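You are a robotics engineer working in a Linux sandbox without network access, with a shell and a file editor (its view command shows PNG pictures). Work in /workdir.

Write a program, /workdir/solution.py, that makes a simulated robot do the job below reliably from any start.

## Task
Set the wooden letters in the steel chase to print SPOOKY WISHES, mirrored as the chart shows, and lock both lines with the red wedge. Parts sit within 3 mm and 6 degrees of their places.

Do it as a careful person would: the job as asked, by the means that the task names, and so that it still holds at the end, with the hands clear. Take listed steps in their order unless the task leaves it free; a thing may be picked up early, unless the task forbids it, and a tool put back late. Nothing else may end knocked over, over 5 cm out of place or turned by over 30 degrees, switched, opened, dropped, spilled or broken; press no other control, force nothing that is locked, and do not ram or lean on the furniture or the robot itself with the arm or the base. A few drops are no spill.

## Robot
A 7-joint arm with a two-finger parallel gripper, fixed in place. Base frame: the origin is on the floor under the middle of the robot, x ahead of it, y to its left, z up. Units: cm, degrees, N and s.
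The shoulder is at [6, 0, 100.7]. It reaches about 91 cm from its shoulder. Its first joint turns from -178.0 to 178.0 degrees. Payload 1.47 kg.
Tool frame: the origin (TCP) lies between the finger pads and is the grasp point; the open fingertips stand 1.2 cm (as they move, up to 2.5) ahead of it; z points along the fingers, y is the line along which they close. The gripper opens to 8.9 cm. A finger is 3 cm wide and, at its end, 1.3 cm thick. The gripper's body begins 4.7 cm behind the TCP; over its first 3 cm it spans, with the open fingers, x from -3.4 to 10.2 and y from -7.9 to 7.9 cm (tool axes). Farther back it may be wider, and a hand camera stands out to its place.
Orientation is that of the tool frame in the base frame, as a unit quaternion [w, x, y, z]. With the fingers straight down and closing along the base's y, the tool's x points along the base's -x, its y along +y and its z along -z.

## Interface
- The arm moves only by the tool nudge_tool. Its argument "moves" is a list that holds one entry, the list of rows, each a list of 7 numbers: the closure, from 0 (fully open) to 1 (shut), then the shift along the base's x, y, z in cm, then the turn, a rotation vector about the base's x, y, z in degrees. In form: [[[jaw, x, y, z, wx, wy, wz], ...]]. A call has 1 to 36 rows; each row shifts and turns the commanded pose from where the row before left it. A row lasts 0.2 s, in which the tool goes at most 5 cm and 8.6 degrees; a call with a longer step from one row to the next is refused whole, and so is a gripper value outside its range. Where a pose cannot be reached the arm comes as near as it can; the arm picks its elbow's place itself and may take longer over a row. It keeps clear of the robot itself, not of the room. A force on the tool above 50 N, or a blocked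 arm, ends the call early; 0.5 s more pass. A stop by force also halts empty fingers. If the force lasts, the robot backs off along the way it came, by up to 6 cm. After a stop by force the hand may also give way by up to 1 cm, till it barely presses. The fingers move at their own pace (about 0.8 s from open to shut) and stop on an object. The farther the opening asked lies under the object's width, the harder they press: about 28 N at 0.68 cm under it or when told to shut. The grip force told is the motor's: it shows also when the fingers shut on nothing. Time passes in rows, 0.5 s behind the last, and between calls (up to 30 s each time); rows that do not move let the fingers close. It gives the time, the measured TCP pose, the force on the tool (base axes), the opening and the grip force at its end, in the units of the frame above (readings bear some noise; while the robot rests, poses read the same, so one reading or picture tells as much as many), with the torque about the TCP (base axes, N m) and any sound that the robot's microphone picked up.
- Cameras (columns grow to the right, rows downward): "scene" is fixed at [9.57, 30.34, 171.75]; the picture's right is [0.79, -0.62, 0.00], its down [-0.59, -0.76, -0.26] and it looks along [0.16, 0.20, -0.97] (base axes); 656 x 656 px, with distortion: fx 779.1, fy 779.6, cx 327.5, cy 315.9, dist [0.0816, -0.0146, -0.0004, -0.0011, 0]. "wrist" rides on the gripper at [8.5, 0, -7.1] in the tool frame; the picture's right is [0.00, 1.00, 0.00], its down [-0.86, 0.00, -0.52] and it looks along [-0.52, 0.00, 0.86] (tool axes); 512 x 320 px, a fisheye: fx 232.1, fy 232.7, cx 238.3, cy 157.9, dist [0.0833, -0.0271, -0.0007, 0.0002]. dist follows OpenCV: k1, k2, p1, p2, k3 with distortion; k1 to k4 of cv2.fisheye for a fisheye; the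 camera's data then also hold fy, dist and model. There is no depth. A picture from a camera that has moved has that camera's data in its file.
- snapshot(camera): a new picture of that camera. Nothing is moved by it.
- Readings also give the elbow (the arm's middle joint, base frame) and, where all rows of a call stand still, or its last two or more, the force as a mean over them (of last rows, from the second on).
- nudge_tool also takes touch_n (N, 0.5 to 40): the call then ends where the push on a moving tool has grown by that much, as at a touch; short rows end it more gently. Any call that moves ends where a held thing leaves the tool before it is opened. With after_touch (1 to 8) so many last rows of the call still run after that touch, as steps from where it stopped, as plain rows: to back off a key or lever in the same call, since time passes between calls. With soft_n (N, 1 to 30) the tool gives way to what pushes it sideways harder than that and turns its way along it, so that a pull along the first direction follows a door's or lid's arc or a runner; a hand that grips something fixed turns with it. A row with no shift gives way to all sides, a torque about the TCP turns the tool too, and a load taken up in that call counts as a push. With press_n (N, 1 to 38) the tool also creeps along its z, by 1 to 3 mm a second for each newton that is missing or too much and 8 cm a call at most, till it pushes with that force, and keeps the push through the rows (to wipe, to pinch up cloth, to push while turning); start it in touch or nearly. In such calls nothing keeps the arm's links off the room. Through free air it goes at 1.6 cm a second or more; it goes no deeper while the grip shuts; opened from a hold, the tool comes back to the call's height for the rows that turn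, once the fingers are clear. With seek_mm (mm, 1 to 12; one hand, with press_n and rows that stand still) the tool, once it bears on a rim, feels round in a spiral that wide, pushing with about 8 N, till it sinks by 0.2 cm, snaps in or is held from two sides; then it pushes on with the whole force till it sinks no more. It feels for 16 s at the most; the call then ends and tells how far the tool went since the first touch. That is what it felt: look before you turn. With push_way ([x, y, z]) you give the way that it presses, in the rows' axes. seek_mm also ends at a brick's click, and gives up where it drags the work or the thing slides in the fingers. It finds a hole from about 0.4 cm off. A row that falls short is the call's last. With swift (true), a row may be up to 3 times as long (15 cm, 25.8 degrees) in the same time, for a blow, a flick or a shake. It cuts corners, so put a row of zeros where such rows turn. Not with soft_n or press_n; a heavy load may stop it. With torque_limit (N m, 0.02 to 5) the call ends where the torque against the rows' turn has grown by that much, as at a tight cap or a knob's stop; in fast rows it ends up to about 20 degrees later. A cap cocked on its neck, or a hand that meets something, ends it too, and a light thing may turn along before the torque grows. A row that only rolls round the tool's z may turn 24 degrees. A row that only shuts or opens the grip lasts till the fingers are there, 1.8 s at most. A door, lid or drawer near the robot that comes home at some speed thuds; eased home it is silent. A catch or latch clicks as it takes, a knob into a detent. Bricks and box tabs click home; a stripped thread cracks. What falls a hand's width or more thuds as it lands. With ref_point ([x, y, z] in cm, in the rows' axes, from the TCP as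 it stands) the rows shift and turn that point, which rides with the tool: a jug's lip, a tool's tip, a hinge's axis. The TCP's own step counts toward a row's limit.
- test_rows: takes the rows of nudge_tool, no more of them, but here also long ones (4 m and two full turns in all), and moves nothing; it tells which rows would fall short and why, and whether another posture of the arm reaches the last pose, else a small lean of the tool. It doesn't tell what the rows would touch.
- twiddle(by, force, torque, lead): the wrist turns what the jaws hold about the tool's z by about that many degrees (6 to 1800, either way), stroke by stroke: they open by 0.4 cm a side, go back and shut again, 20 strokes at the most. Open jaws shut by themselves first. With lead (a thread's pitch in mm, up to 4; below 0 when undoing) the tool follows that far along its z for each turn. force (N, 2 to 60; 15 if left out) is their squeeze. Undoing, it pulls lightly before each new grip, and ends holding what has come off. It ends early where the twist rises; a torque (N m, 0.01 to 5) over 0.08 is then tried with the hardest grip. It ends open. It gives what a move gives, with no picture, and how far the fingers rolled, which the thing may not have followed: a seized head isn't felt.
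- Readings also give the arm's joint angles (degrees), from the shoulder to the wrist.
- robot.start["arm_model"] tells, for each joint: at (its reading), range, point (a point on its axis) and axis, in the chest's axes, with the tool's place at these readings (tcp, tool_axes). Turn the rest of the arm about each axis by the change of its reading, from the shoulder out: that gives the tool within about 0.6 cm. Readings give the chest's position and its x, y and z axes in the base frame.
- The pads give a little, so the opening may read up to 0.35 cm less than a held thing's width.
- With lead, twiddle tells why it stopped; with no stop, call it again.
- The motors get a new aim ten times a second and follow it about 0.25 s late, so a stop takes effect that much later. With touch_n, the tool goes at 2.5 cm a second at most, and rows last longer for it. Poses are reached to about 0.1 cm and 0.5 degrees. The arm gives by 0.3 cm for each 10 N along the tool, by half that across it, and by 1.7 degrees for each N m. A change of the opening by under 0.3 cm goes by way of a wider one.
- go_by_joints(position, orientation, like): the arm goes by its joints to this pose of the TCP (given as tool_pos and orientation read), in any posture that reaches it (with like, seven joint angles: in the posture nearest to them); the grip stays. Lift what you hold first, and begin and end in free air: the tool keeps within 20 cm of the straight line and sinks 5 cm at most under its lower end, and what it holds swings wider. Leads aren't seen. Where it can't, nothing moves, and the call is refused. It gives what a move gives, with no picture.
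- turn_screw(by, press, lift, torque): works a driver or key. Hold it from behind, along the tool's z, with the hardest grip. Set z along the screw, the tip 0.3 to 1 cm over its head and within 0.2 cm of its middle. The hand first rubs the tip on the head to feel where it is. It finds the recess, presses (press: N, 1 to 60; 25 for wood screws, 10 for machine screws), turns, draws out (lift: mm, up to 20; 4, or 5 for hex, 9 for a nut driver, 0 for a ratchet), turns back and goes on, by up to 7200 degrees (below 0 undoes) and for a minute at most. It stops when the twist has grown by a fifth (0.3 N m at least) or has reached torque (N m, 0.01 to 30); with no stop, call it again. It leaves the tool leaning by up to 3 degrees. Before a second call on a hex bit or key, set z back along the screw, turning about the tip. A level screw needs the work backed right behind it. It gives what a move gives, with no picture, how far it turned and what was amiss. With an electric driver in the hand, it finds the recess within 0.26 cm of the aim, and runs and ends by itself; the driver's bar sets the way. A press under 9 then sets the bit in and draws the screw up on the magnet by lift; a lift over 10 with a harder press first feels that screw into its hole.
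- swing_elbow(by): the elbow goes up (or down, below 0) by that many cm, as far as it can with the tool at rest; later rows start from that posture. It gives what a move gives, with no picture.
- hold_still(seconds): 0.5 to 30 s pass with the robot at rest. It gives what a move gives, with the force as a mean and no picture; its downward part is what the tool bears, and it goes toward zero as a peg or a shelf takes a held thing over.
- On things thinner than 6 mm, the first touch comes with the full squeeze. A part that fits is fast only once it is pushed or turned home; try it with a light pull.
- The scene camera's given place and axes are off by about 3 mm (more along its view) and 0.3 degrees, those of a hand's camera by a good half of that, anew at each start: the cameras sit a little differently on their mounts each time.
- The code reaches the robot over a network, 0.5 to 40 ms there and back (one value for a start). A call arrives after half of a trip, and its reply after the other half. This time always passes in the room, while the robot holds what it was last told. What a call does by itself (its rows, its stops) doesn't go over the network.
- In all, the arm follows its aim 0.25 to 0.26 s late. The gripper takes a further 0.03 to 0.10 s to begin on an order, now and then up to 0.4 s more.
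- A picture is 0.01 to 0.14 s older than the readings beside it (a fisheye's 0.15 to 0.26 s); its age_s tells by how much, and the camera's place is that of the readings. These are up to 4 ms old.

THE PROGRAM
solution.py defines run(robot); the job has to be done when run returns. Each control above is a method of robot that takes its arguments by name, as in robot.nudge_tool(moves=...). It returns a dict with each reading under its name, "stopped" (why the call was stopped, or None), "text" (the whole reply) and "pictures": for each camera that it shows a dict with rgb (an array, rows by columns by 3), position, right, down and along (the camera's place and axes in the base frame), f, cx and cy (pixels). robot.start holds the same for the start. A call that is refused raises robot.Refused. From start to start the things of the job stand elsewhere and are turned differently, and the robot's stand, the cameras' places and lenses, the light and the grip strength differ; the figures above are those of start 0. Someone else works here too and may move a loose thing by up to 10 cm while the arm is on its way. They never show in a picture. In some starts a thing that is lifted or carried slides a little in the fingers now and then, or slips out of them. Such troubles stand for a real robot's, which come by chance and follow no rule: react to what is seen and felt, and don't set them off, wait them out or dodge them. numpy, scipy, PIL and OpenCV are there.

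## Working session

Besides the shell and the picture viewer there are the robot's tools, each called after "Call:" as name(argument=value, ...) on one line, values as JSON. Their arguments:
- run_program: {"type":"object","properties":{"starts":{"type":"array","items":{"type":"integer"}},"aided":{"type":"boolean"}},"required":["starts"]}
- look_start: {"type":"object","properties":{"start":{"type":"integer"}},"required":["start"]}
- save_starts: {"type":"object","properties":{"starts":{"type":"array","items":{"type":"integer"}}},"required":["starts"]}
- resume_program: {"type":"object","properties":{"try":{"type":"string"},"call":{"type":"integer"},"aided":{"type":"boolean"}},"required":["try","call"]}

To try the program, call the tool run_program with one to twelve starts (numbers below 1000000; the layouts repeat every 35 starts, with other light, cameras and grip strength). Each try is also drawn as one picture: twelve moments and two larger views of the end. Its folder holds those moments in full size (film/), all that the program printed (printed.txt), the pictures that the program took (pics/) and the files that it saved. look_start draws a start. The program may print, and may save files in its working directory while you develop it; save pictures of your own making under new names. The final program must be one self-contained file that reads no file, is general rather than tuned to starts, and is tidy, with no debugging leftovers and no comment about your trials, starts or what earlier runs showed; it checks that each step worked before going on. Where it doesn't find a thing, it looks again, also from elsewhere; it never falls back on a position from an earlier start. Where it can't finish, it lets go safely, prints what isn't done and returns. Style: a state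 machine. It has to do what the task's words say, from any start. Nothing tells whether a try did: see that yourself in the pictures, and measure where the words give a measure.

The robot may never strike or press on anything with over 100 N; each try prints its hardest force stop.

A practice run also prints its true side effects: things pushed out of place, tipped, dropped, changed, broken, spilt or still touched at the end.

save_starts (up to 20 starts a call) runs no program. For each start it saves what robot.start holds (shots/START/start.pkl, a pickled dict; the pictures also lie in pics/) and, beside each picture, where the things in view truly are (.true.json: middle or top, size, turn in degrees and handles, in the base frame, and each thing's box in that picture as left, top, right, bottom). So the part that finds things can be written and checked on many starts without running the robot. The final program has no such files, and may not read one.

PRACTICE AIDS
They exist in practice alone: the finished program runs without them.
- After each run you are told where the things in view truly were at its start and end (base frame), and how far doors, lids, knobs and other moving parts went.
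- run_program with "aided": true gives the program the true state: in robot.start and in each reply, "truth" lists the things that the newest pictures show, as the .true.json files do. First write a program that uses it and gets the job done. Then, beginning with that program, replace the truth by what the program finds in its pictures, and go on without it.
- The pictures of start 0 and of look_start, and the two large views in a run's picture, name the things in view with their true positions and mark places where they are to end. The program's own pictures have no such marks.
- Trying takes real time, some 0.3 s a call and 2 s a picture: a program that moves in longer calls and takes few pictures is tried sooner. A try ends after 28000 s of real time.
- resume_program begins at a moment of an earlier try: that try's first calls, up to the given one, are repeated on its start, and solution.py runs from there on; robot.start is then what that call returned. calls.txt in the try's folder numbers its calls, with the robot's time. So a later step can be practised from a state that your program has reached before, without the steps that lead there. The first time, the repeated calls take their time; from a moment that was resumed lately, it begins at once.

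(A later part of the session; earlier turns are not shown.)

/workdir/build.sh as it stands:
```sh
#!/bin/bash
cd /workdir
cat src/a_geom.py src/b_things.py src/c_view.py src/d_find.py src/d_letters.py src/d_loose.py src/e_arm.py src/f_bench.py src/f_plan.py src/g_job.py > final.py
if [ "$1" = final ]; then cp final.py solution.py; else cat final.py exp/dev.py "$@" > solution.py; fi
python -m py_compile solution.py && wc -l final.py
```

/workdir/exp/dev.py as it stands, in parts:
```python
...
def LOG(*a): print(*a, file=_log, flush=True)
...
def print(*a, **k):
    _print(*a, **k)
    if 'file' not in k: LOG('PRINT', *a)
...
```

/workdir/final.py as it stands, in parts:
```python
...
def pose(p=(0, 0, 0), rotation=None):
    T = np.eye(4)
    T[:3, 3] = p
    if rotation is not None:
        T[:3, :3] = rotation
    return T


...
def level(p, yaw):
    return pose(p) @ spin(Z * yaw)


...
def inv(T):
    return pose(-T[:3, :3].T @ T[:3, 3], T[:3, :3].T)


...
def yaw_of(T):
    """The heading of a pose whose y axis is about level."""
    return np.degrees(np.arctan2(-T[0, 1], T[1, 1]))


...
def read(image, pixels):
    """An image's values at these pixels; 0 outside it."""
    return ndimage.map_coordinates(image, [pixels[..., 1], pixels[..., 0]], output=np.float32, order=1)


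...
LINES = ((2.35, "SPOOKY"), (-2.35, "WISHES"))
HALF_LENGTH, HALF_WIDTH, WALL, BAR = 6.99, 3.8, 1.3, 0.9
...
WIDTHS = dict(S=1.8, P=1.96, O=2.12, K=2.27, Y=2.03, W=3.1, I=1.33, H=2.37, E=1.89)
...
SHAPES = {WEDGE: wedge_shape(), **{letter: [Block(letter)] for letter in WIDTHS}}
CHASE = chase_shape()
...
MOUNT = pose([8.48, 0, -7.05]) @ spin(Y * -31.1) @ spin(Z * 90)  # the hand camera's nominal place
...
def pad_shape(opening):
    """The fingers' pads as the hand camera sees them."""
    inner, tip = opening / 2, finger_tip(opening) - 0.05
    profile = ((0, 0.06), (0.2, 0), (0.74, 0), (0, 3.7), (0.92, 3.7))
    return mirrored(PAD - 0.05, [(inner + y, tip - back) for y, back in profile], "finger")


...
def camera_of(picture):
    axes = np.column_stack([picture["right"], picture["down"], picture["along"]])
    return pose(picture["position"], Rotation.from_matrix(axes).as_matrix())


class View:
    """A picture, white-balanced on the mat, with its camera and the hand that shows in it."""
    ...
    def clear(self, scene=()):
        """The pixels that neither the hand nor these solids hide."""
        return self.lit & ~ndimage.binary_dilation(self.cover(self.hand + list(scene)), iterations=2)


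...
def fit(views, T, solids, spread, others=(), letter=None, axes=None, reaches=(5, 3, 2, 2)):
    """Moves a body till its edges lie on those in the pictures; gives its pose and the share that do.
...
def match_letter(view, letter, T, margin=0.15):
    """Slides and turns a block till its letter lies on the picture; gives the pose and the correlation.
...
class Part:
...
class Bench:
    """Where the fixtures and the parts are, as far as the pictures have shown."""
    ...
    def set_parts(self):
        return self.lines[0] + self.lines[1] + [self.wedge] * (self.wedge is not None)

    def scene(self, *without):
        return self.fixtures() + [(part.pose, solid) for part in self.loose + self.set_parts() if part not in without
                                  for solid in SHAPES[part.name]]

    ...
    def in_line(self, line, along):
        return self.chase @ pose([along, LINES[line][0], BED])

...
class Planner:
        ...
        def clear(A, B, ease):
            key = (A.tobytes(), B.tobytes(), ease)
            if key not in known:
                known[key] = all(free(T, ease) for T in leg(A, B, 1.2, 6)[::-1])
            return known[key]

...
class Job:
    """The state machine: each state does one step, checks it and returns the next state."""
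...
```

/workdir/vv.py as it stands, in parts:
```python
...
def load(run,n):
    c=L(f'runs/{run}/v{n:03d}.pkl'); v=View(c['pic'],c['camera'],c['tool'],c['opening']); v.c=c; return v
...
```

View /workdir/m.png

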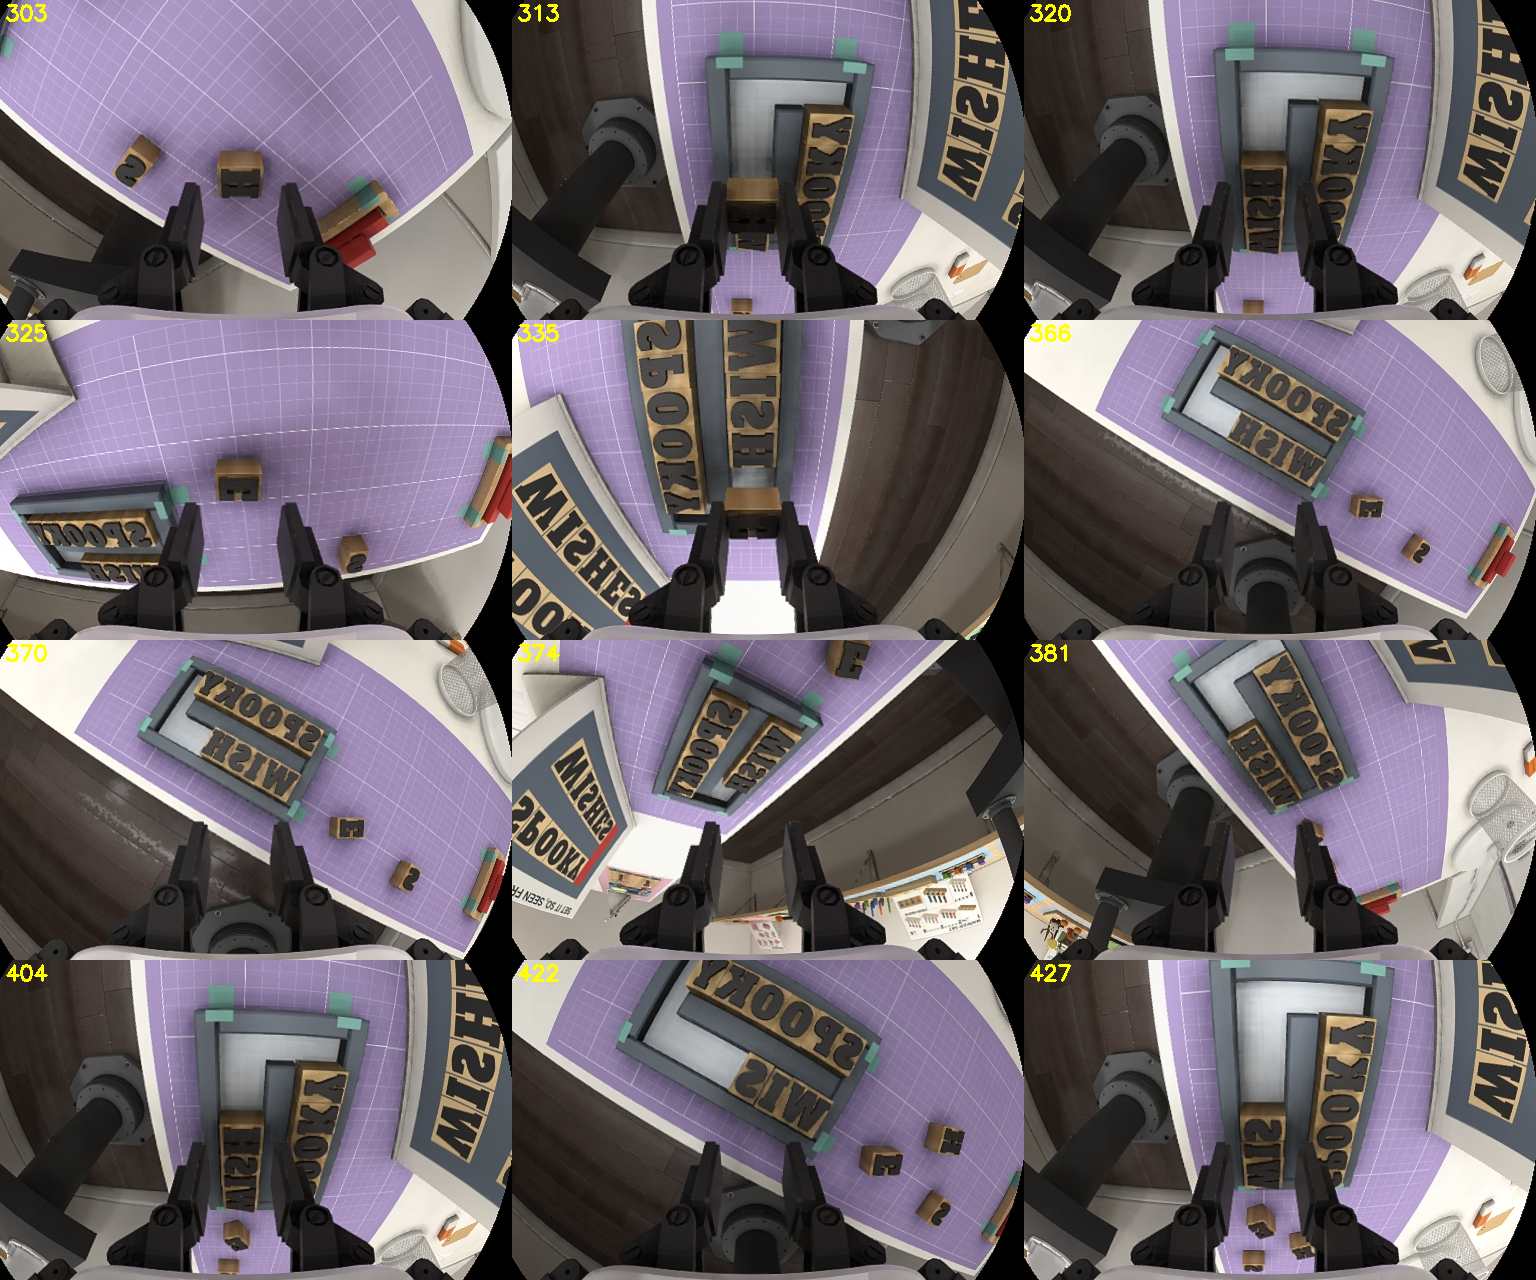

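```bash
cd /workdir && cat > t40.py <<'E'
import json,cv2,numpy as np,sys
from final import *
d='/workdir/runs/035_start303/pics/'
def pic(c):
    p=json.load(open(f'{d}{c:03d}_wrist.json')); p['rgb']=cv2.imread(f'{d}{c:03d}_wrist.png')[...,::-1].copy(); return p
errs=[]
def view(c,opening,learn=False):
    p=pic(c); tool=camera_of(p)@inv(MOUNT); v=View(p,tool@MOUNT,tool,opening)
    if learn:
        hand,v.hand=v.hand,[(T,s) for T,s in v.hand if s.material!='finger']
        seen,share=fit([v],tool,pad_shape(opening),(0.3,0.3,0.3,0,0,0),axes=tool,reaches=(7,5,3,2)); v.hand=hand
        if share>.55: errs.append((inv(seen)@tool)[:3,3])
    if errs: v.camera=tool@pose(np.median(errs,0))@MOUNT
    return v
for c in (3,6,10,15,20,25,30,35,41,46): view(c,8.9,True)
print(len(errs),np.median(errs,0).round(2))
true=level([15.83,66.74,75],-45)
b=Bench(); b.chase=true.copy()
b.chart=level([17.9,83,75],-32)
def fill(n):
    for line,(_,w) in enumerate(LINES):
        b.lines[line].clear(); x=HALF_LENGTH
        for l in w[:n[line]]:
            b.lines[line].append(Part(l,b.in_line(line,x-WIDTHS[l]/2))); x-=WIDTHS[l]
def rel(T): D=inv(true)@T; return np.r_[D[:2,3],yaw_of(D)].round(2)
if __name__=='__main__':
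  for c,o,n in ((282,2.8,(6,2)),(291,3.4,(6,3)),(313,2.8,(6,3)),(320,3.4,(6,4)),(335,2.8,(6,4)),(366,3.4,(6,4)),(370,3.4,(6,4)),(374,3.4,(6,4)),(381,3.4,(6,4)),(386,3.4,(6,4)),(422,3.4,(6,3))):
    fill(n); v=view(c,o)
    T,share=fit([v],b.chase,CHASE,(0.25,0.25,0,0,0,0.3),[i for i in b.scene() if i[1] not in CHASE])
    for p in b.set_parts(): p.pose=T@inv(b.chase)@p.pose
    b.chase=T
    print(c,rel(T),round(share,2),end=' ')
    for p in b.lines[1]:
        M,s=match_letter(v,p.name,p.pose,-0.05); D=inv(p.pose)@M
        print('|',p.name,round(s,2),np.r_[D[:2,3],yaw_of(D)].round(2),round(fit([v],p.pose,SHAPES[p.name],(0.1,0.1,0,0,0,1),b.scene(p),p.name,reaches=(3,2))[1],2),end=' ')
    print()
E
python t40.py
```

```text
10 [ 0.12 -0.1  -0.11]
282 [ 0.1   0.01 -0.19] 0.91 | W 0.0 [0. 0. 0.] 0.0 | I 0.0 [0. 0. 0.] 0.0 
291 [ 0.12 -0.13 -0.18] 0.76 | W 0.94 [-0.08  0.07 -0.11] 0.91 | I 0.49 [-0.42 -0.44 -7.34] 0.36 | S 0.55 [  0.9   -0.14 -19.05] 0.14 
313 [ 0.15 -0.14 -0.04] 0.96 | W 0.0 [-0.87 -0.02 -8.87] 0.64 | I 0.0 [-0.08 -0.14  1.48] 0.16 | S 0.0 [1.15 0.11 6.29] 0.22 
320 [ 0.25 -0.09  0.2 ] 0.78 | W 0.93 [ 0.04 -0.02 -1.04] 0.71 | I 0.9 [ 0.01 -0.06 -0.12] 0.98 | S 0.9 [ 0.05 -0.03 -0.  ] 0.94 | H 0.9 [ 0.06 -0.07  0.18] 0.86 
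335 [-0.07 -0.03 -0.05] 0.68 | W 0.0 [ 1.15 -0.39 19.77] 0.44 | I 0.97 [0.32 0.01 0.33] 0.5 | S 0.94 [ 0.35  0.04 -0.13] 0.43 | H 0.92 [0.34 0.02 0.38] 0.42 
366 [ 0.07 -0.17  0.01] 0.79 | W 0.97 [-0.01  0.03  0.15] 0.95 | I 0.97 [ 0.01 -0.05 -0.1 ] 0.89 | S 0.96 [ 0.04 -0.02 -0.84] 1.0 | H 0.96 [0.01 0.01 0.41] 0.96 
370 [ 0.1  -0.1  -0.01] 0.86 | W 0.97 [ 0.01  0.03 -0.03] 0.94 | I 0.98 [ 0.01 -0.03  0.14] 0.97 | S 0.96 [ 0.03 -0.01 -0.21] 0.97 | H 0.95 [0.01 0.01 0.17] 0.97 
374 [ 0.21 -0.1  -0.01] 0.76 | W 0.91 [-0.01  0.05 -0.75] 0.82 | I 0.84 [ 0.04 -0.03  0.29] 0.97 | S 0.92 [ 0.04  0.01 -0.14] 0.97 | H 0.77 [ 0.07  0.05 -0.99] 0.78 
381 [ 0.05 -0.03  0.05] 0.74 | W 0.94 [-0.07  0.04 -0.52] 0.8 | I 0.93 [-0.06 -0.02  0.28] 0.97 | S 0.93 [-0.    0.02 -0.45] 0.92 | H 0.92 [-0.01  0.02  0.28] 0.96 
386 [ 0.14  0.04 -0.07] 1.0 | W 0.93 [ 0.    0.08 -0.77] 0.81 | I 0.84 [0.08 0.01 0.99] 0.94 | S 0.8 [0.13 0.07 0.09] 0.94 | H 0.0 [-0.94  1.11 19.14] 0.91 
422 [0.12 0.04 0.01] 0.91 | W 0.95 [ 0.01  0.   -0.24] 0.93 | I 0.97 [ 0.02 -0.05 -0.26] 1.0 | S 0.94 [-0.05  0.01 -0.53] 1.0 
```

```bash
cd /workdir && sed -n '294,327p' runs/035_start303/calls.txt | awk '{printf "%s:%.1f%s ", $1,$2,substr($4,1,1)}'; echo; cat > t41.py <<'E'
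from t40 import *
def refit(v):
    T,share=fit([v],b.chase,CHASE,(0.25,0.25,0,0,0,0.3),[i for i in b.scene() if i[1] not in CHASE])
    if share>.4:
        for p in b.set_parts(): p.pose=T@inv(b.chase)@p.pose
        b.chase=T
    return f'{rel(T)}{share:.2f}'
V={c:view(c,o) for c,o in ((335,2.75),(366,3.4),(370,3.4),(374,3.4),(381,3.4))}
for x0 in (-0.6,-0.3,-0.1,0.1,0.2,0.3,0.4,0.5,0.7,1.0):
    b.chase=true@pose([x0,-0.1,0]); fill((6,4))
    print(x0,*[refit(v) for v in V.values()])
E
python t41.py
```

```text
294:485.7n 295:486.0t 296:489.7n 297:489.7s 298:490.8n 299:493.8n 300:494.9n 301:497.2n 302:498.5n 303:500.0n 304:500.9n 305:503.8n 306:504.9n 307:507.2n 308:508.5n 309:510.0n 310:510.9n 311:513.9n 312:515.0n 313:517.3n 314:518.6n 315:520.1n 316:520.1t 317:520.4t 318:524.9n 319:525.8n 320:530.4n 321:531.3n 322:533.2n 323:533.3t 324:533.6t 325:536.1n 326:536.1s 327:540.1t 
10 [ 0.12 -0.1  -0.11]
-0.6 [-0.11 -0.03 -0.06]0.67 [ 0.07 -0.17  0.01]0.80 [ 0.1  -0.1  -0.01]0.86 [ 0.21 -0.1  -0.01]0.76 [ 0.05 -0.03  0.05]0.74
-0.3 [-0.1  -0.03 -0.07]0.67 [ 0.07 -0.17  0.01]0.80 [ 0.1  -0.1  -0.01]0.86 [ 0.21 -0.1  -0.01]0.76 [ 0.05 -0.03  0.05]0.74
-0.1 [-0.09 -0.03 -0.06]0.68 [ 0.07 -0.17  0.02]0.80 [ 0.1  -0.1  -0.01]0.86 [ 0.21 -0.1  -0.01]0.76 [ 0.05 -0.03  0.05]0.74
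0.1 [-0.08 -0.03 -0.07]0.69 [ 0.07 -0.17  0.02]0.80 [ 0.1  -0.1  -0.01]0.86 [ 0.21 -0.1  -0.01]0.76 [ 0.05 -0.03  0.05]0.74
0.2 [-0.08 -0.03 -0.07]0.69 [ 0.07 -0.17  0.02]0.80 [ 0.1  -0.1  -0.01]0.86 [ 0.21 -0.1  -0.01]0.76 [ 0.05 -0.03  0.05]0.74
0.3 [-0.05 -0.03 -0.06]0.66 [ 0.07 -0.17  0.02]0.80 [ 0.1  -0.1  -0.01]0.86 [ 0.21 -0.1  -0.01]0.76 [ 0.05 -0.03  0.05]0.74
0.4 [-0.03 -0.03 -0.07]0.65 [ 0.07 -0.17  0.02]0.80 [ 0.1  -0.1  -0.01]0.86 [ 0.21 -0.1  -0.01]0.76 [ 0.05 -0.03  0.05]0.74
0.5 [ 0.08 -0.03 -0.07]0.67 [ 0.07 -0.17  0.01]0.80 [ 0.1  -0.1  -0.01]0.86 [ 0.21 -0.1  -0.01]0.76 [ 0.05 -0.03  0.05]0.74
0.7 [ 0.75 -0.04 -0.05]0.66 [ 0.57 -0.17  0.04]0.67 [ 0.1  -0.1  -0.03]0.87 [ 0.21 -0.1  -0.01]0.76 [ 0.05 -0.03  0.05]0.74
1.0 [ 0.75 -0.04 -0.05]0.66 [ 0.57 -0.17  0.04]0.67 [ 0.1  -0.1  -0.03]0.87 [ 0.21 -0.1  -0.01]0.76 [ 0.05 -0.03  0.05]0.74
```

```bash
cd /workdir && cat exp/dev.py | head -150; for s in 300 306 309 318 324 327 330 333; do rm -rf runs/035_start$s/pics; done; ./build.sh
```

```text
# ================================================================ development wrapper
import pickle, time, traceback
np.set_printoptions(suppress=True, precision=2, linewidth=200)
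_log = open('log.txt', 'w'); _J = None; _n = [0]; _t = [0.0]
def LOG(*a): print(*a, file=_log, flush=True)
def _uv(T):
    C = _J.bench.chase
    if C is None: return '%s yaw %.1f' % (T[:3, 3], yaw_of(T))
    return '%s yaw %.1f tilt %.0f' % (carry(inv(C), T[:3, 3]), wrap(yaw_of(T) - yaw_of(C)), tilt_of(T))
class Spy:
    def __init__(s, r): s.r = r; s.start = r.start; s.Refused = r.Refused; s.calls = 0; s.truth = None
    def __getattr__(s, name):
        def f(**k):
            out = getattr(s.r, name)(**k); s.calls += 1
            if name == 'snapshot': s.pic = out['pictures'][k['camera']]; s.truth = out.get('truth')
            elif name == 'test_rows':
                if 'would fall short' in out: LOG('    #%d test' % s.calls, str(out['would fall short'])[:140])
            else:
                _t[0] = out['time']; w, *v = out['orientation']; T = pose(out['tool_pos'], Rotation.from_quat([*v, w]).as_matrix())
                C = _J.bench.chase; R = np.eye(3) if C is None else C[:3, :3]
                LOG('    #%d %.0fs' % (s.calls, out['time']), name if name != 'nudge_tool' else 'n%d' % len(k['moves'][0]), k.get('touch_n', ''), _uv(T), 'F', (np.array(out['ft_force']) @ R).round(0), 'op', out['opening'],
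                    'J', np.round(out['joint angles']).astype(int)[[2, 4, 5, 6]], (out['stopped'] or '')[:70], 'SHORT' * ('out of reach' in out['text']), *[v for k2, v in out.items() if 'sound' in k2])
            return out
        return f
def _wrap_state(name):
    f = getattr(Job, name)
    def g(self):
        p = self.plan; t0 = time.process_time()
        LOG('%s %s' % (name.upper(), p.part.name if p else ''))
        try: r = f(self)
        except (Trouble, self.robot.Refused): raise
        except Exception: print('CRASH', traceback.format_exc()[-500:]); raise
        p = self.plan
        if name in ('choose', 'approach', 'put_aside') and p: LOG('  plan', p.part.name, _uv(p.part.pose), '| G', p.grasp.tool[:3, 3], 'yaw %.1f tilt %.1f' % (yaw_of(p.grasp.tool), 180 - tilt_of(p.grasp.tool)), 'op %.1f' % p.opening, '| goal', _uv(p.goal), p.final, 'cpu %.1f' % (time.process_time() - t0))
        if name in ('survey', 'search'): LOG('  loose', *['%s%s%.0f/%.2f' % (q.name, self.bench.local(q.middle)[:2].round(0), tilt_of(q.pose), q.trust) for q in self.bench.loose], 'missing', self.bench.missing())
        if name == 'locate' and self.bench.chase is not None: LOG('  chase', self.bench.chase[:3, 3], yaw_of(self.bench.chase), 'chart', _uv(self.bench.chart))
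        if name == 'check': LOG('  slack %.2f' % max(map(self.bench.slack, (0, 1)), key=abs))
        return r
    g.__name__ = name; setattr(Job, name, g)
for _s in 'locate survey search choose make_room study approach grasp bring put_aside insert slide set_down release check unwind close_gap recover drop_off retire'.split():
    _wrap_state(_s)
_look = Arm.look
def _look2(self, empty=True):
    assert _n[0] < 400, 'too many views'
    v = _look(self, empty); _n[0] += 1; b = _J.bench; P = lambda q: (q.name, q.pose, q.trust)
    pickle.dump(dict(pic=self.robot.pic, camera=v.camera, tool=v.tool, opening=self.opening, truth=self.robot.truth, chase=b.chase, chart=b.chart, holder=b.holder,
                     loose=[P(q) for q in b.loose], lines=[[P(q) for q in l] for l in b.lines], plan=_J.plan and (P(_J.plan.part), _J.plan.grasp.tool, _J.plan.goal, _J.plan.line)), open('v%03d.pkl' % _n[0], 'wb'))
    LOG('    #%d view %d' % (self.robot.calls, _n[0]), np.median(self.mount_errors, 0) if _n[0] in (1, 12) and self.mount_errors else '')
    return v
Arm.look = _look2
def _spy(name, show):
    f = globals()[name]
    def g(*a, **k):
        r = f(*a, **k); LOG('     ', name, show(a, r)); return r
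    globals()[name] = g
def _true(name, T):
    t = _J.robot.truth or []; t = t.get('things', t) if isinstance(t, dict) else t; c = carry(T, Z * (2 if name == WEDGE else 1.15))
    t = [x for x in t if ('wedge' if name == WEDGE else 'letter ' + name.lower()) in x['name']]
    if not t: return ''
    x = min(t, key=lambda x: np.linalg.norm(x['centre'] - c)); return 'err %.1f t%.0f/%s' % (np.linalg.norm(x['centre'] - c), tilt_of(T), x['tilt'])
_spy('find_loose', lambda a, r: '%s %.2f %s | %s spot %s' % (a[1], r[0], _true(a[1], r[1]), _uv(r[1]), a[2].tolist()))
_spy('read_block', lambda a, r: '%.2f %s %s flip %.3f' % (r[0], r[1], _uv(r[2]), r[0] - match_letter(a[0], r[1], r[2] @ spin(Z * 180), 0)[1]))
_print = print
def print(*a, **k):
    _print(*a, **k)
    if 'file' not in k: LOG('PRINT', *a)
def run(robot):
    global _J
    global MOST_TROUBLES, MOST_STEPS
    MOST_TROUBLES, MOST_STEPS = 20, 450
    _J = Job(Spy(robot))
    try: _J.run()
    except Exception: print(traceback.format_exc()[-900:])
    print('time %.0f calls %d views %d' % (_t[0], _J.robot.calls, _n[0]))
1987 final.py
```

```bash
cd /workdir && python - <<'E'
s=open('exp/dev.py').read()
if '_refit' not in s:
    s=s.replace("_print = print\n","""_refit = Job.refit_chase
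def _refit2(self, view):
    old = self.bench.chase; _refit(self, view); D = inv(old) @ self.bench.chase
    LOG('      refit', D[:2, 3], '%.2f' % yaw_of(D), self.bench.chase[:2, 3], '%.2f' % yaw_of(self.bench.chase))
Job.refit_chase = _refit2
_print = print
""")
    open('exp/dev.py','w').write(s)
E
./build.sh
```

```text
1987 final.py
```

Call:
run_program(starts=[303,315,312,321], aided=true)

```text
start 303: the program ran to its end; ended at 638 s after 391 calls; force stops 0; side effects: none; picture: runs/036_start303/film.png
truly, at the start (base frame, cm): letter s block middle [29.3, 48.0, 76.2], turned -47.0 degrees; letter p block middle [31.0, 55.0, 76.2], turned 170.0 degrees; letter o block middle [50.9, 47.9, 76.2], turned 99.0 degrees; letter o block middle [38.0, 61.4, 76.2], turned -67.0 degrees; letter k block middle [27.4, 68.7, 76.2], turned -22.0 degrees; letter y block middle [42.6, 55.8, 76.2], turned -147.0 degrees; letter w block middle [18.2, 54.7, 76.2], turned 138.0 degrees; letter i block middle [36.5, 67.6, 76.2], turned -145.0 degrees; letter s block middle [31.4, 71.8, 76.2], turned -107.0 degrees; letter h block middle [36.2, 46.8, 76.2], turned -93.0 degrees; letter e block middle [29.0, 60.8, 76.2], turned 39.0 degrees; letter s block middle [32.4, 41.8, 76.2], turned -57.0 degrees; locking wedge middle [44.9, 39.9, 77.4], turned -45.0 degrees
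truly, at the end (base frame, cm): letter s block middle [11.0, 68.1, 76.7], turned -45.0 degrees; letter p block middle [20.4, 65.3, 76.7], turned -45.0 degrees; letter o block middle [17.5, 68.3, 76.7], turned -45.0 degrees; letter o block middle [19.0, 66.8, 76.7], turned -45.0 degrees; letter k block middle [16.0, 69.8, 76.7], turned -45.0 degrees; letter y block middle [14.5, 71.3, 76.7], turned -45.0 degrees; letter w block middle [17.9, 61.1, 76.7], turned -45.0 degrees; letter i block middle [16.4, 62.7, 76.7], turned -45.0 degrees; letter s block middle [15.3, 63.8, 76.7], turned -45.0 degrees; letter h block middle [13.8, 65.3, 76.7], turned -45.0 degrees; letter e block middle [12.3, 66.8, 76.7], turned -45.0 degrees; letter s block middle [21.7, 64.0, 76.7], turned -45.0 degrees; locking wedge middle [11.6, 71.0, 77.5], turned 135.0 degrees; type chart middle [17.9, 83.0, 83.1], turned -32.0 degrees; pen pot middle [48.4, 67.5, 79.9], turned 135.0 degrees; mounted word stamp middle [38.7, 93.0, 76.1], turned 177.0 degrees
truly, parts that move: desk lamp switch slides from 0 (shut) to 2 (open) mm: -0 at the start, -0 to -0 on the way, -0 at the end
approach: Y is not where it was seen
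SPOOKY WISHES is set and locked.
time 638 calls 391 views 62

start 315: the program ran to its end; ended at 1571 s after 2165 calls; force stops 0; side effects: none; picture: runs/036_start315/film.png
truly, at the start (base frame, cm): letter s block middle [32.0, 42.9, 76.2], turned 135.0 degrees; letter p block middle [39.2, 52.6, 76.2], turned 106.0 degrees; letter o block middle [37.9, 64.2, 76.2], turned -40.0 degrees; letter o block middle [37.2, 40.9, 76.2], turned -156.0 degrees; letter k block middle [36.4, 56.6, 76.2], turned 55.0 degrees; letter y block middle [21.0, 52.9, 76.2], turned 39.0 degrees; letter w block middle [53.0, 49.0, 76.2], turned 176.0 degrees; letter i block middle [35.3, 68.5, 76.2], turned 122.0 degrees; letter s block middle [22.5, 58.1, 76.2], turned 51.0 degrees; letter h block middle [28.0, 56.5, 76.2], turned 158.0 degrees; letter e block middle [32.7, 61.2, 76.2], turned 66.0 degrees; letter s block middle [30.0, 49.5, 76.2], turned 74.0 degrees; locking wedge middle [44.2, 48.1, 77.0], turned 93.0 degrees
truly, at the end (base frame, cm): letter s block middle [21.7, 64.0, 76.7], turned -45.0 degrees; letter p block middle [20.4, 65.3, 76.7], turned -45.0 degrees; letter o block middle [19.0, 66.8, 76.7], turned -45.0 degrees; letter o block middle [17.5, 68.2, 76.7], turned -45.0 degrees; letter k block middle [16.0, 69.8, 76.7], turned -45.0 degrees; letter y block middle [14.4, 71.4, 76.7], turned -44.0 degrees; letter w block middle [17.9, 61.1, 76.7], turned -45.0 degrees; letter i block middle [16.4, 62.7, 76.7], turned 135.0 degrees; letter s block middle [15.3, 63.8, 76.7], turned -45.0 degrees; letter h block middle [13.8, 65.3, 76.7], turned 135.0 degrees; letter e block middle [12.3, 66.8, 76.7], turned -45.0 degrees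; letter s block middle [11.0, 68.1, 76.7], turned -45.0 degrees; locking wedge middle [11.4, 71.0, 77.5], turned 135.0 degrees; type chart middle [20.9, 79.6, 83.1], turned -34.0 degrees; pen pot middle [48.4, 67.5, 79.9], turned 135.0 degrees; mounted word stamp middle [38.7, 93.0, 76.1], turned 177.0 degrees
truly, parts that move: desk lamp switch slides from 0 (shut) to 2 (open) mm: -0 at the start, -0 to -0 on the way, -0 at the end; swing lid turns from 0 (shut) to 80 (open) degrees: 0 at the start, 0 to 0 on the way, 0 at the end
bring: the arm was stopped on its way
unwind: there is no clear way for the hand
unwind: there is no clear way for the hand
unwind: there is no clear way for the hand
unwind: there is no clear way for the hand
unwind: there is no clear way for the hand
unwind: there is no clear way for the hand
approach: O is not where it was seen
approach: O is not where it was seen
bring: the arm was stopped on its way
SPOOKY WISHES is set and locked.
time 1571 calls 2165 views 124

start 312: the program ran to its end; ended at 1335 s after 726 calls; force stops 0; side effects: type spooky on the floor; picture: runs/036_start312/film.png
truly, at the start (base frame, cm): letter s block middle [80.4, 9.3, 76.2], turned -175.0 degrees; letter p block middle [61.4, 15.1, 76.2], turned -107.0 degrees; letter o block middle [64.2, 8.1, 76.2], turned -156.0 degrees; letter o block middle [75.1, -15.2, 76.2], turned -131.0 degrees; letter k block middle [61.0, -6.5, 76.2], turned 85.0 degrees; letter y block middle [77.8, -4.0, 76.2], turned 34.0 degrees; letter w block middle [72.6, -8.1, 76.2], turned 19.0 degrees; letter i block middle [69.8, -17.4, 76.2], turned -134.0 degrees; letter s block middle [63.5, 2.9, 76.2], turned 83.0 degrees; letter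 h block middle [70.2, -1.0, 76.2], turned 93.0 degrees; letter e block middle [59.3, 7.9, 76.2], turned 160.0 degrees; letter s block middle [72.7, 8.5, 76.2], turned 125.0 degrees; locking wedge middle [65.0, -13.5, 77.4], turned -90.0 degrees
truly, at the end (base frame, cm): letter s block middle [60.9, 30.4, 76.7], turned -90.0 degrees; letter p block middle [65.6, 21.8, 76.7], turned -90.0 degrees; letter o block middle [65.7, 23.8, 76.7], turned 90.0 degrees; letter o block middle [65.7, 26.0, 76.7], turned -90.0 degrees; letter y block middle [77.8, -4.0, 76.2], turned 34.0 degrees; letter w block middle [60.9, 20.6, 76.7], turned -90.0 degrees; letter i block middle [60.9, 22.8, 76.7], turned -90.0 degrees; letter s block middle [65.6, 19.9, 76.7], turned -90.0 degrees; letter h block middle [60.9, 26.4, 76.7], turned 90.0 degrees; letter e block middle [60.9, 28.5, 76.7], turned -90.0 degrees; letter s block middle [60.9, 24.3, 76.7], turned -90.0 degrees; locking wedge middle [65.0, -13.5, 77.4], turned -90.0 degrees; type chart middle [77.7, 26.4, 83.1], turned -116.0 degrees; pen pot middle [87.0, 3.5, 79.9], turned 90.0 degrees; desk lamp switch middle [92.7, -5.8, 77.2], slid to -0.0 (shut 0.0, open 0.2); eraser middle [96.0, 6.0, 75.6], turned 110.0 degrees
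truly, parts that move: desk lamp switch slides from 0 (shut) to 2 (open) mm: -0 at the start, -0 to -0 on the way, -0 at the end
bring: the arm was stopped on its way
bring: the arm was stopped on its way
bring: the arm was stopped on its way
bring: the arm was stopped on its way
no way was found to fetch K
Not finished. Set so far: SPOO / WISHES; the wedge is not in.
time 1335 calls 726 views 130

start 321: the program ran to its end; ended at 670 s after 397 calls; force stops 0; side effects: none; picture: runs/036_start321/film.png
truly, at the start (base frame, cm): letter s block middle [47.4, 43.7, 76.2], turned -119.0 degrees; letter p block middle [49.9, 58.9, 76.2], turned 85.0 degrees; letter o block middle [48.5, 32.3, 76.2], turned 44.0 degrees; letter o block middle [66.5, 43.1, 76.2], turned -49.0 degrees; letter k block middle [61.3, 46.7, 76.2], turned -74.0 degrees; letter y block middle [52.8, 54.7, 76.2], turned -57.0 degrees; letter w block middle [54.8, 48.1, 76.2], turned 67.0 degrees; letter i block middle [47.1, 52.4, 76.2], turned -158.0 degrees; letter s block middle [37.4, 55.9, 76.2], turned -43.0 degrees; letter h block middle [35.0, 51.6, 76.2], turned -144.0 degrees; letter e block middle [40.3, 50.0, 76.2], turned -39.0 degrees; letter s block middle [39.1, 43.2, 76.2], turned -121.0 degrees; locking wedge middle [55.5, 36.4, 77.4], turned -45.0 degrees
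truly, at the end (base frame, cm): letter s block middle [32.4, 60.5, 76.7], turned -45.0 degrees; letter p block middle [31.1, 61.9, 76.7], turned -45.0 degrees; letter o block middle [29.6, 63.3, 76.7], turned 135.0 degrees; letter o block middle [28.1, 64.7, 76.7], turned -45.0 degrees; letter k block middle [26.6, 66.3, 76.7], turned -45.0 degrees; letter y block middle [25.0, 67.8, 76.7], turned -45.0 degrees; letter w block middle [28.6, 57.6, 76.7], turned -45.0 degrees; letter i block middle [27.0, 59.2, 76.7], turned -45.0 degrees; letter s block middle [25.9, 60.2, 76.7], turned -45.0 degrees; letter h block middle [24.4, 61.7, 76.7], turned 135.0 degrees; letter e block middle [22.9, 63.2, 76.7], turned -45.0 degrees; letter s block middle [21.6, 64.5, 76.7], turned -45.0 degrees; locking wedge middle [22.0, 67.4, 77.5], turned 135.0 degrees; type chart middle [34.4, 70.5, 83.1], turned -47.0 degrees; pen pot middle [59.0, 64.0, 79.9], turned 135.0 degrees; mounted word stamp middle [49.3, 89.4, 76.1], turned 177.0 degrees
truly, parts that move: desk lamp switch slides from 0 (shut) to 2 (open) mm: -0 at the start, -0 to -0 on the way, -0 at the end
SPOOKY WISHES is set and locked.
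time 670 calls 397 views 61
```

```bash
cd /workdir; ./lg.sh 036_start312; grep -n PRINT runs/036_start312/log.txt; ./lg.sh 036_start315; grep -n PRINT runs/036_start315/log.txt
```

```text
036_start312: [wedge] sea[wedge 0.83 err 0.1 t0/0] stu S|10 P|10 #86 O [0.90O]|0 {#99 176s n24  [14.48  1.   10.31]  row 10: SLIP; the co} <<#99 bring: stopped>> rec sea #103 O [0.84O]|0 {#116 202s n16  [13.04 -1.89  7.8 ]  row 7: SLIP; the co} <<#116 bring: stopped>> rec sea O|0 O|10 #162 K [0.90K]|0 {#175 295s n32  [ 2.55 -2.85  7.82]  row 24: SLIP; the c} <<#175 bring: stopped>> rec sea[K 0.83 err 0.2 t180/180] #196 K x160>mat set unw sea[K 0.81 err 0.1 t90/90] #241 K x70>mat set unw #265 K [0.88H] sea #302 K [0.90K]|0 {#315 626s n33  [20.69  1.87 13.03]  row 7: SLIP; the co} <<#315 bring: stopped>> rec sea[K] sea[K] W|0 #430 I [0.88I]x0 i(1.63) clo(0.11) stu S|10 H|0 E|0 stu #542 S [0.95S f0.012]|60>mat set unw #566 S [0.94S f0.017]|20 i put set(0.11) S|0 sea[K] sea[K] <<#725 no way was found to fetch K>> <<#726 Not finished. Set so far: SPOO / WISHES; the wedge is not in.>> <<#726 time 1335 calls 726 views 130>>
109:PRINT bring: the arm was stopped on its way
131:PRINT bring: the arm was stopped on its way
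213:PRINT bring: the arm was stopped on its way
339:PRINT bring: the arm was stopped on its way
741:PRINT no way was found to fetch K
745:PRINT Not finished. Set so far: SPOO / WISHES; the wedge is not in.
746:PRINT time 1335 calls 726 views 130
036_start315: [wedge] sea[wedge 0.88 err 0.0 t0/0] stu S|0 P|0 #85 O [0.83O]x20 i(2.37) clo(0.06) #119 O [0.91O]|0 {#132 221s n14  [10.63  0.22  7.66]  row 10: SLIP; the c} <<#132 bring: stopped>> rec sea[O 0.79 err 0.2 t180/180] #168 O |160>mat set sea[O 0.84 err 0.1 t90/90] unw <<#415 unwind: there is no clear way for the hand>> rec unw <<#554 unwind: there is no clear way for the hand>> rec #631 O |90>mat set unw <<#843 unwind: there is no clear way for the hand>> rec unw <<#982 unwind: there is no clear way for the hand>> rec sea[O 0.87 err 0.1 t90/90] #1672 O |45>mat set #1689 O [0.00S f0.000][0.78P] <<#1698 approach: O is not where it was seen>> rec sea[O 0.81 err 0.2 t180/180] #1720 O  <<#1729 approach: O is not where it was seen>> rec sea[O 0.81 err 0.2 t180/180] #1750 O |160>mat set sea[O 0.78 err 0.1 t90/90] unw #1814 O |60>mat set unw #1841 O [0.78O][0.92O]|0 i(-0.02) #1867 K [0.95K]|10 {#1880 1112s n18  [1.99 3.15 8.  ]  row 14: SLIP; the co} <<#1880 bring: stopped>> rec sea K|10 Y|10 W|20 #1946 I [0.95I]x60>mat set unw I|0 clo(-0.04) stu #2014 S [0.96S f0.011]x0 i(1.91) clo(-0.03) H|0 E|0 stu S|0 #2136 wedge |10 i(-0.04) <<#2165 DONE>> <<#2165 time 1571 calls 2165 views 124>>
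154:PRINT bring: the arm was stopped on its way
425:PRINT unwind: there is no clear way for the hand
566:PRINT unwind: there is no clear way for the hand
860:PRINT unwind: there is no clear way for the hand
1001:PRINT unwind: there is no clear way for the hand
1443:PRINT unwind: there is no clear way for the hand
1584:PRINT unwind: there is no clear way for the hand
1717:PRINT approach: O is not where it was seen
1743:PRINT approach: O is not where it was seen
1899:PRINT bring: the arm was stopped on its way
2262:PRINT SPOOKY WISHES is set and locked.
2263:PRINT time 1571 calls 2165 views 124
```

View /workdir/runs/036_start312/film.png

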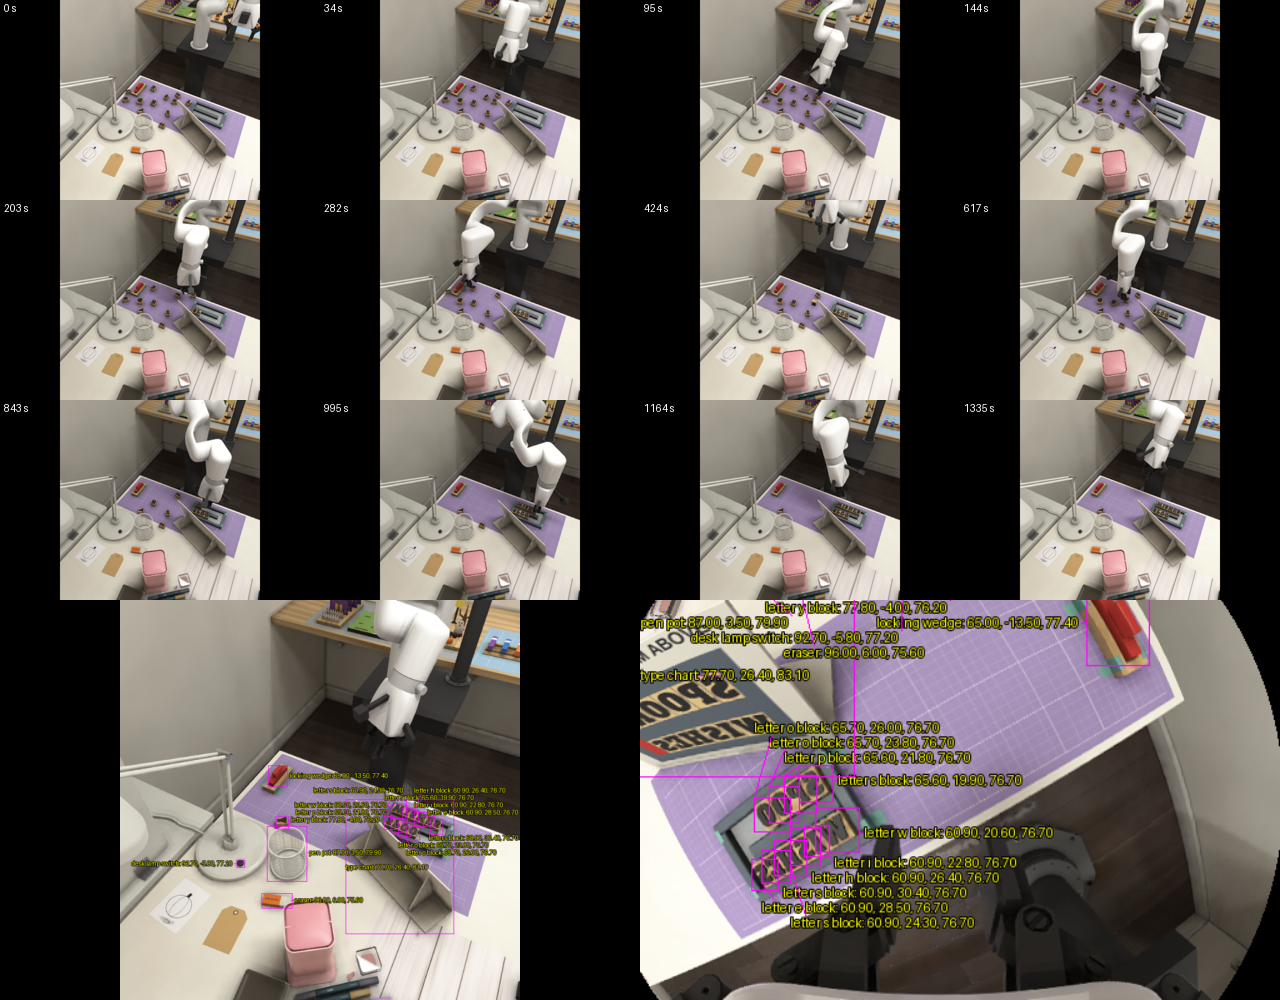

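```bash
cd /workdir && sed -n '96,112p;122,131p;200,213p;318,345p' runs/036_start312/log.txt | cut -c1-190
```

```text
APPROACH O
    #88 159s n1  [4.04 2.33 7.83] yaw -0.2 tilt 170 F [ 0. -0. -0.] op 4.22 J [ 28 -11  52 -66]  
    #90 163s n15  [18.2   0.01  6.9 ] yaw -67.5 tilt 180 F [ 0. -0.  0.] op 4.22 J [ 10  -7  49 -11]  
    #91 view 18 
      read_block 0.90 O [17.89  0.8  -0.  ] yaw -64.3 tilt 0 flip 0.000
  plan O [17.89  0.8  -0.  ] yaw -64.3 tilt 0 | G [-0.5   0.    3.63] yaw 180.0 tilt 0.0 op 4.2 | goal [1.75 2.35 0.5 ] yaw 0.0 tilt 0 True cpu 3.4
GRASP O
    #94 168s n6  [17.86  0.33  6.72] yaw -64.7 tilt 180 F [-1.  0.  0.] op 4.22 J [ 11  -7  49 -13]  
    #95 171s n9 5 [18.11  0.28  3.69] yaw -64.3 tilt 180 F [-0. -0. -0.] op 4.22 J [ 10  -8  45 -13]  
    #96 172s n1  [18.11  0.28  3.69] yaw -64.3 tilt 180 F [-0. -0. -1.] op 2.79 J [ 10  -8  45 -13]  
    #97 173s n5  [18.04  0.28  6.63] yaw -64.3 tilt 180 F [-1. -0. -0.] op 2.79 J [ 11  -7  49 -13]  
BRING O
    #99 176s n24  [14.48  1.   10.31] yaw -108.4 tilt 180 F [-1.  1.  0.] op 1.95 J [ 4 -2 55 31] stopped in row 10: the held thing left the tool; the commanded pose is 
PRINT bring: the arm was stopped on its way
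RECOVER O
CHOOSE 
SEARCH 
      read_block 0.84 O [16.94  1.11 -0.  ] yaw -78.5 tilt 0 flip 0.002
  plan O [16.94  1.11 -0.  ] yaw -78.5 tilt 0 | G [-0.5   0.    3.63] yaw -0.0 tilt 0.0 op 4.2 | goal [1.75 2.35 0.5 ] yaw 0.0 tilt 0 True cpu 4.1
GRASP O
    #111 194s n6  [16.9   1.53  6.46] yaw -78.7 tilt 180 F [-1. -1. -1.] op 4.23 J [ 5 -4 50  0]  
    #112 196s n9 5 [16.88  1.39  3.65] yaw -78.7 tilt 180 F [ 1.  0. -0.] op 4.23 J [ 5 -4 47  0]  
    #113 198s n1  [16.89  1.39  3.65] yaw -78.7 tilt 180 F [ 0. -1. -1.] op 2.81 J [ 5 -4 47  0]  
    #114 200s n5  [16.86  1.38  6.73] yaw -78.7 tilt 180 F [ 0. -1. -0.] op 2.81 J [ 5 -4 51  0]  
BRING O
    #116 202s n16  [13.04 -1.89  7.8 ] yaw -60.5 tilt 180 F [-2. -0. -0.] op 1.91 J [  9  -6  49 -13] stopped in row 7: the held thing left the tool; the commanded pose is  
PRINT bring: the arm was stopped on its way
APPROACH K
    #164 272s n1  [-0.27  2.31  7.45] yaw -0.2 tilt 170 F [-0. -0.  0.] op 4.2 J [ 24  -9  53 -64]  
    #166 279s n33  [33.07 -2.52  6.85] yaw 176.5 tilt 180 F [-1. -1. -1.] op 4.2 J [-16  11  47  79]  
    #167 view 28 
      read_block 0.90 K [32.62 -2.47 -0.  ] yaw 175.1 tilt 0 flip 0.036
  plan K [32.62 -2.47 -0.  ] yaw 175.1 tilt 0 | G [-0.47  0.    3.63] yaw -0.0 tilt 0.0 op 4.2 | goal [-2.61  2.35  0.5 ] yaw 0.0 tilt 0 True cpu 2.7
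GRASP K
    #170 284s n6  [33.   -2.42  6.83] yaw 175.2 tilt 180 F [-0. -1. -0.] op 4.2 J [-17  11  48  80]  
    #171 286s n9 5 [32.94 -2.45  3.66] yaw 175.2 tilt 180 F [-0. -0. -1.] op 4.2 J [-16  12  44  80]  
    #172 287s n1  [32.91 -2.47  3.67] yaw 175.2 tilt 180 F [ 1. -0. -0.] op 2.78 J [-16  12  43  80]  
    #173 289s n5  [32.93 -2.36  6.66] yaw 175.2 tilt 180 F [0. 1. 0.] op 2.78 J [-17  11  46  80]  
BRING K
    #175 295s n32  [ 2.55 -2.85  7.82] yaw -30.7 tilt 180 F [-1. -0. -0.] op 1.95 J [ 15 -11  52 -30] stopped in row 24: the held thing left the tool; the commanded pose is 
PRINT bring: the arm was stopped on its way
    #294 view 49 
    #297 596s n17  [-21.11   3.38  15.95] yaw -60.2 tilt 158 F [-0.  0. -0.] op 4.17 J [ 33 -36  53  24]  
    #298 view 50 
    #301 602s n16  [19.89  5.45 16.33] yaw -60.0 tilt 158 F [-0. -1.  0.] op 4.17 J [ 50 -22  36 -14]  
    #302 view 51 
  loose I[43.  6.]0/0.83 H[27.  7.]0/0.82 W[34.  9.]0/0.84 S[17. 17.]0/0.86 Y[30. 15.]0/0.85 E[18. -4.]0/0.88 S[18.  9.]0/0.84 wedge[39.  2.]0/0.00 K[22.  2.]0/0.84 missing []
CHOOSE 
  plan K [22.12  2.01 -0.  ] yaw -176.6 tilt 0 | G [-0.47  0.    3.63] yaw -0.0 tilt 0.0 op 4.2 | goal [-2.61  2.35  0.5 ] yaw 0.0 tilt 0 True cpu 0.3
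APPROACH K
    #304 609s n1  [19.9   5.46 16.33] yaw -60.0 tilt 158 F [ 1.  1. -0.] op 4.17 J [ 50 -22  36 -14]  
    #306 615s n25  [22.64  2.04  6.57] yaw -176.7 tilt 180 F [ 0. -0. -0.] op 4.17 J [ 21 -15  52 100]  
    #307 view 52 
      read_block 0.90 K [22.25  1.83 -0.  ] yaw -176.5 tilt 0 flip 0.017
  plan K [22.25  1.83 -0.  ] yaw -176.5 tilt 0 | G [-0.47  0.    3.63] yaw -0.0 tilt 0.0 op 4.2 | goal [-2.61  2.35  0.5 ] yaw 0.0 tilt 0 True cpu 2.1
GRASP K
    #310 618s n4  [22.61  1.8   6.7 ] yaw -176.7 tilt 180 F [ 0.  0. -1.] op 4.17 J [ 21 -15  51  99]  
    #311 621s n9 5 [22.53  1.76  3.7 ] yaw -176.7 tilt 180 F [-0.  0.  1.] op 4.17 J [ 20 -16  48 100]  
    #312 622s n1  [22.68  1.7   3.7 ] yaw -176.7 tilt 180 F [-0.  0.  1.] op 2.81 J [ 20 -16  48 100]  
    #313 623s n5  [22.62  1.73  6.85] yaw -176.7 tilt 180 F [-0. -0.  0.] op 2.81 J [ 20 -15  51  99]  
BRING K
    #315 626s n33  [20.69  1.87 13.03] yaw -156.9 tilt 180 F [-0.  0.  0.] op 1.98 J [ 26 -15  60  82] stopped in row 7: the held thing left the tool; the commanded pose is  
PRINT bring: the arm was stopped on its way
RECOVER K
CHOOSE 
SEARCH 
    #318 628s n9  [16.2  -0.89 15.23] yaw -150.0 tilt 158 F [ 1. -1.  0.] op 1.98 J [ 22 -36  56  98]  
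    #319 view 53 
    #322 633s n11  [-4.71 -2.9  16.17] yaw -150.2 tilt 158 F [ 0.  0. -0.] op 1.98 J [ 26 -38  76 113]  
```

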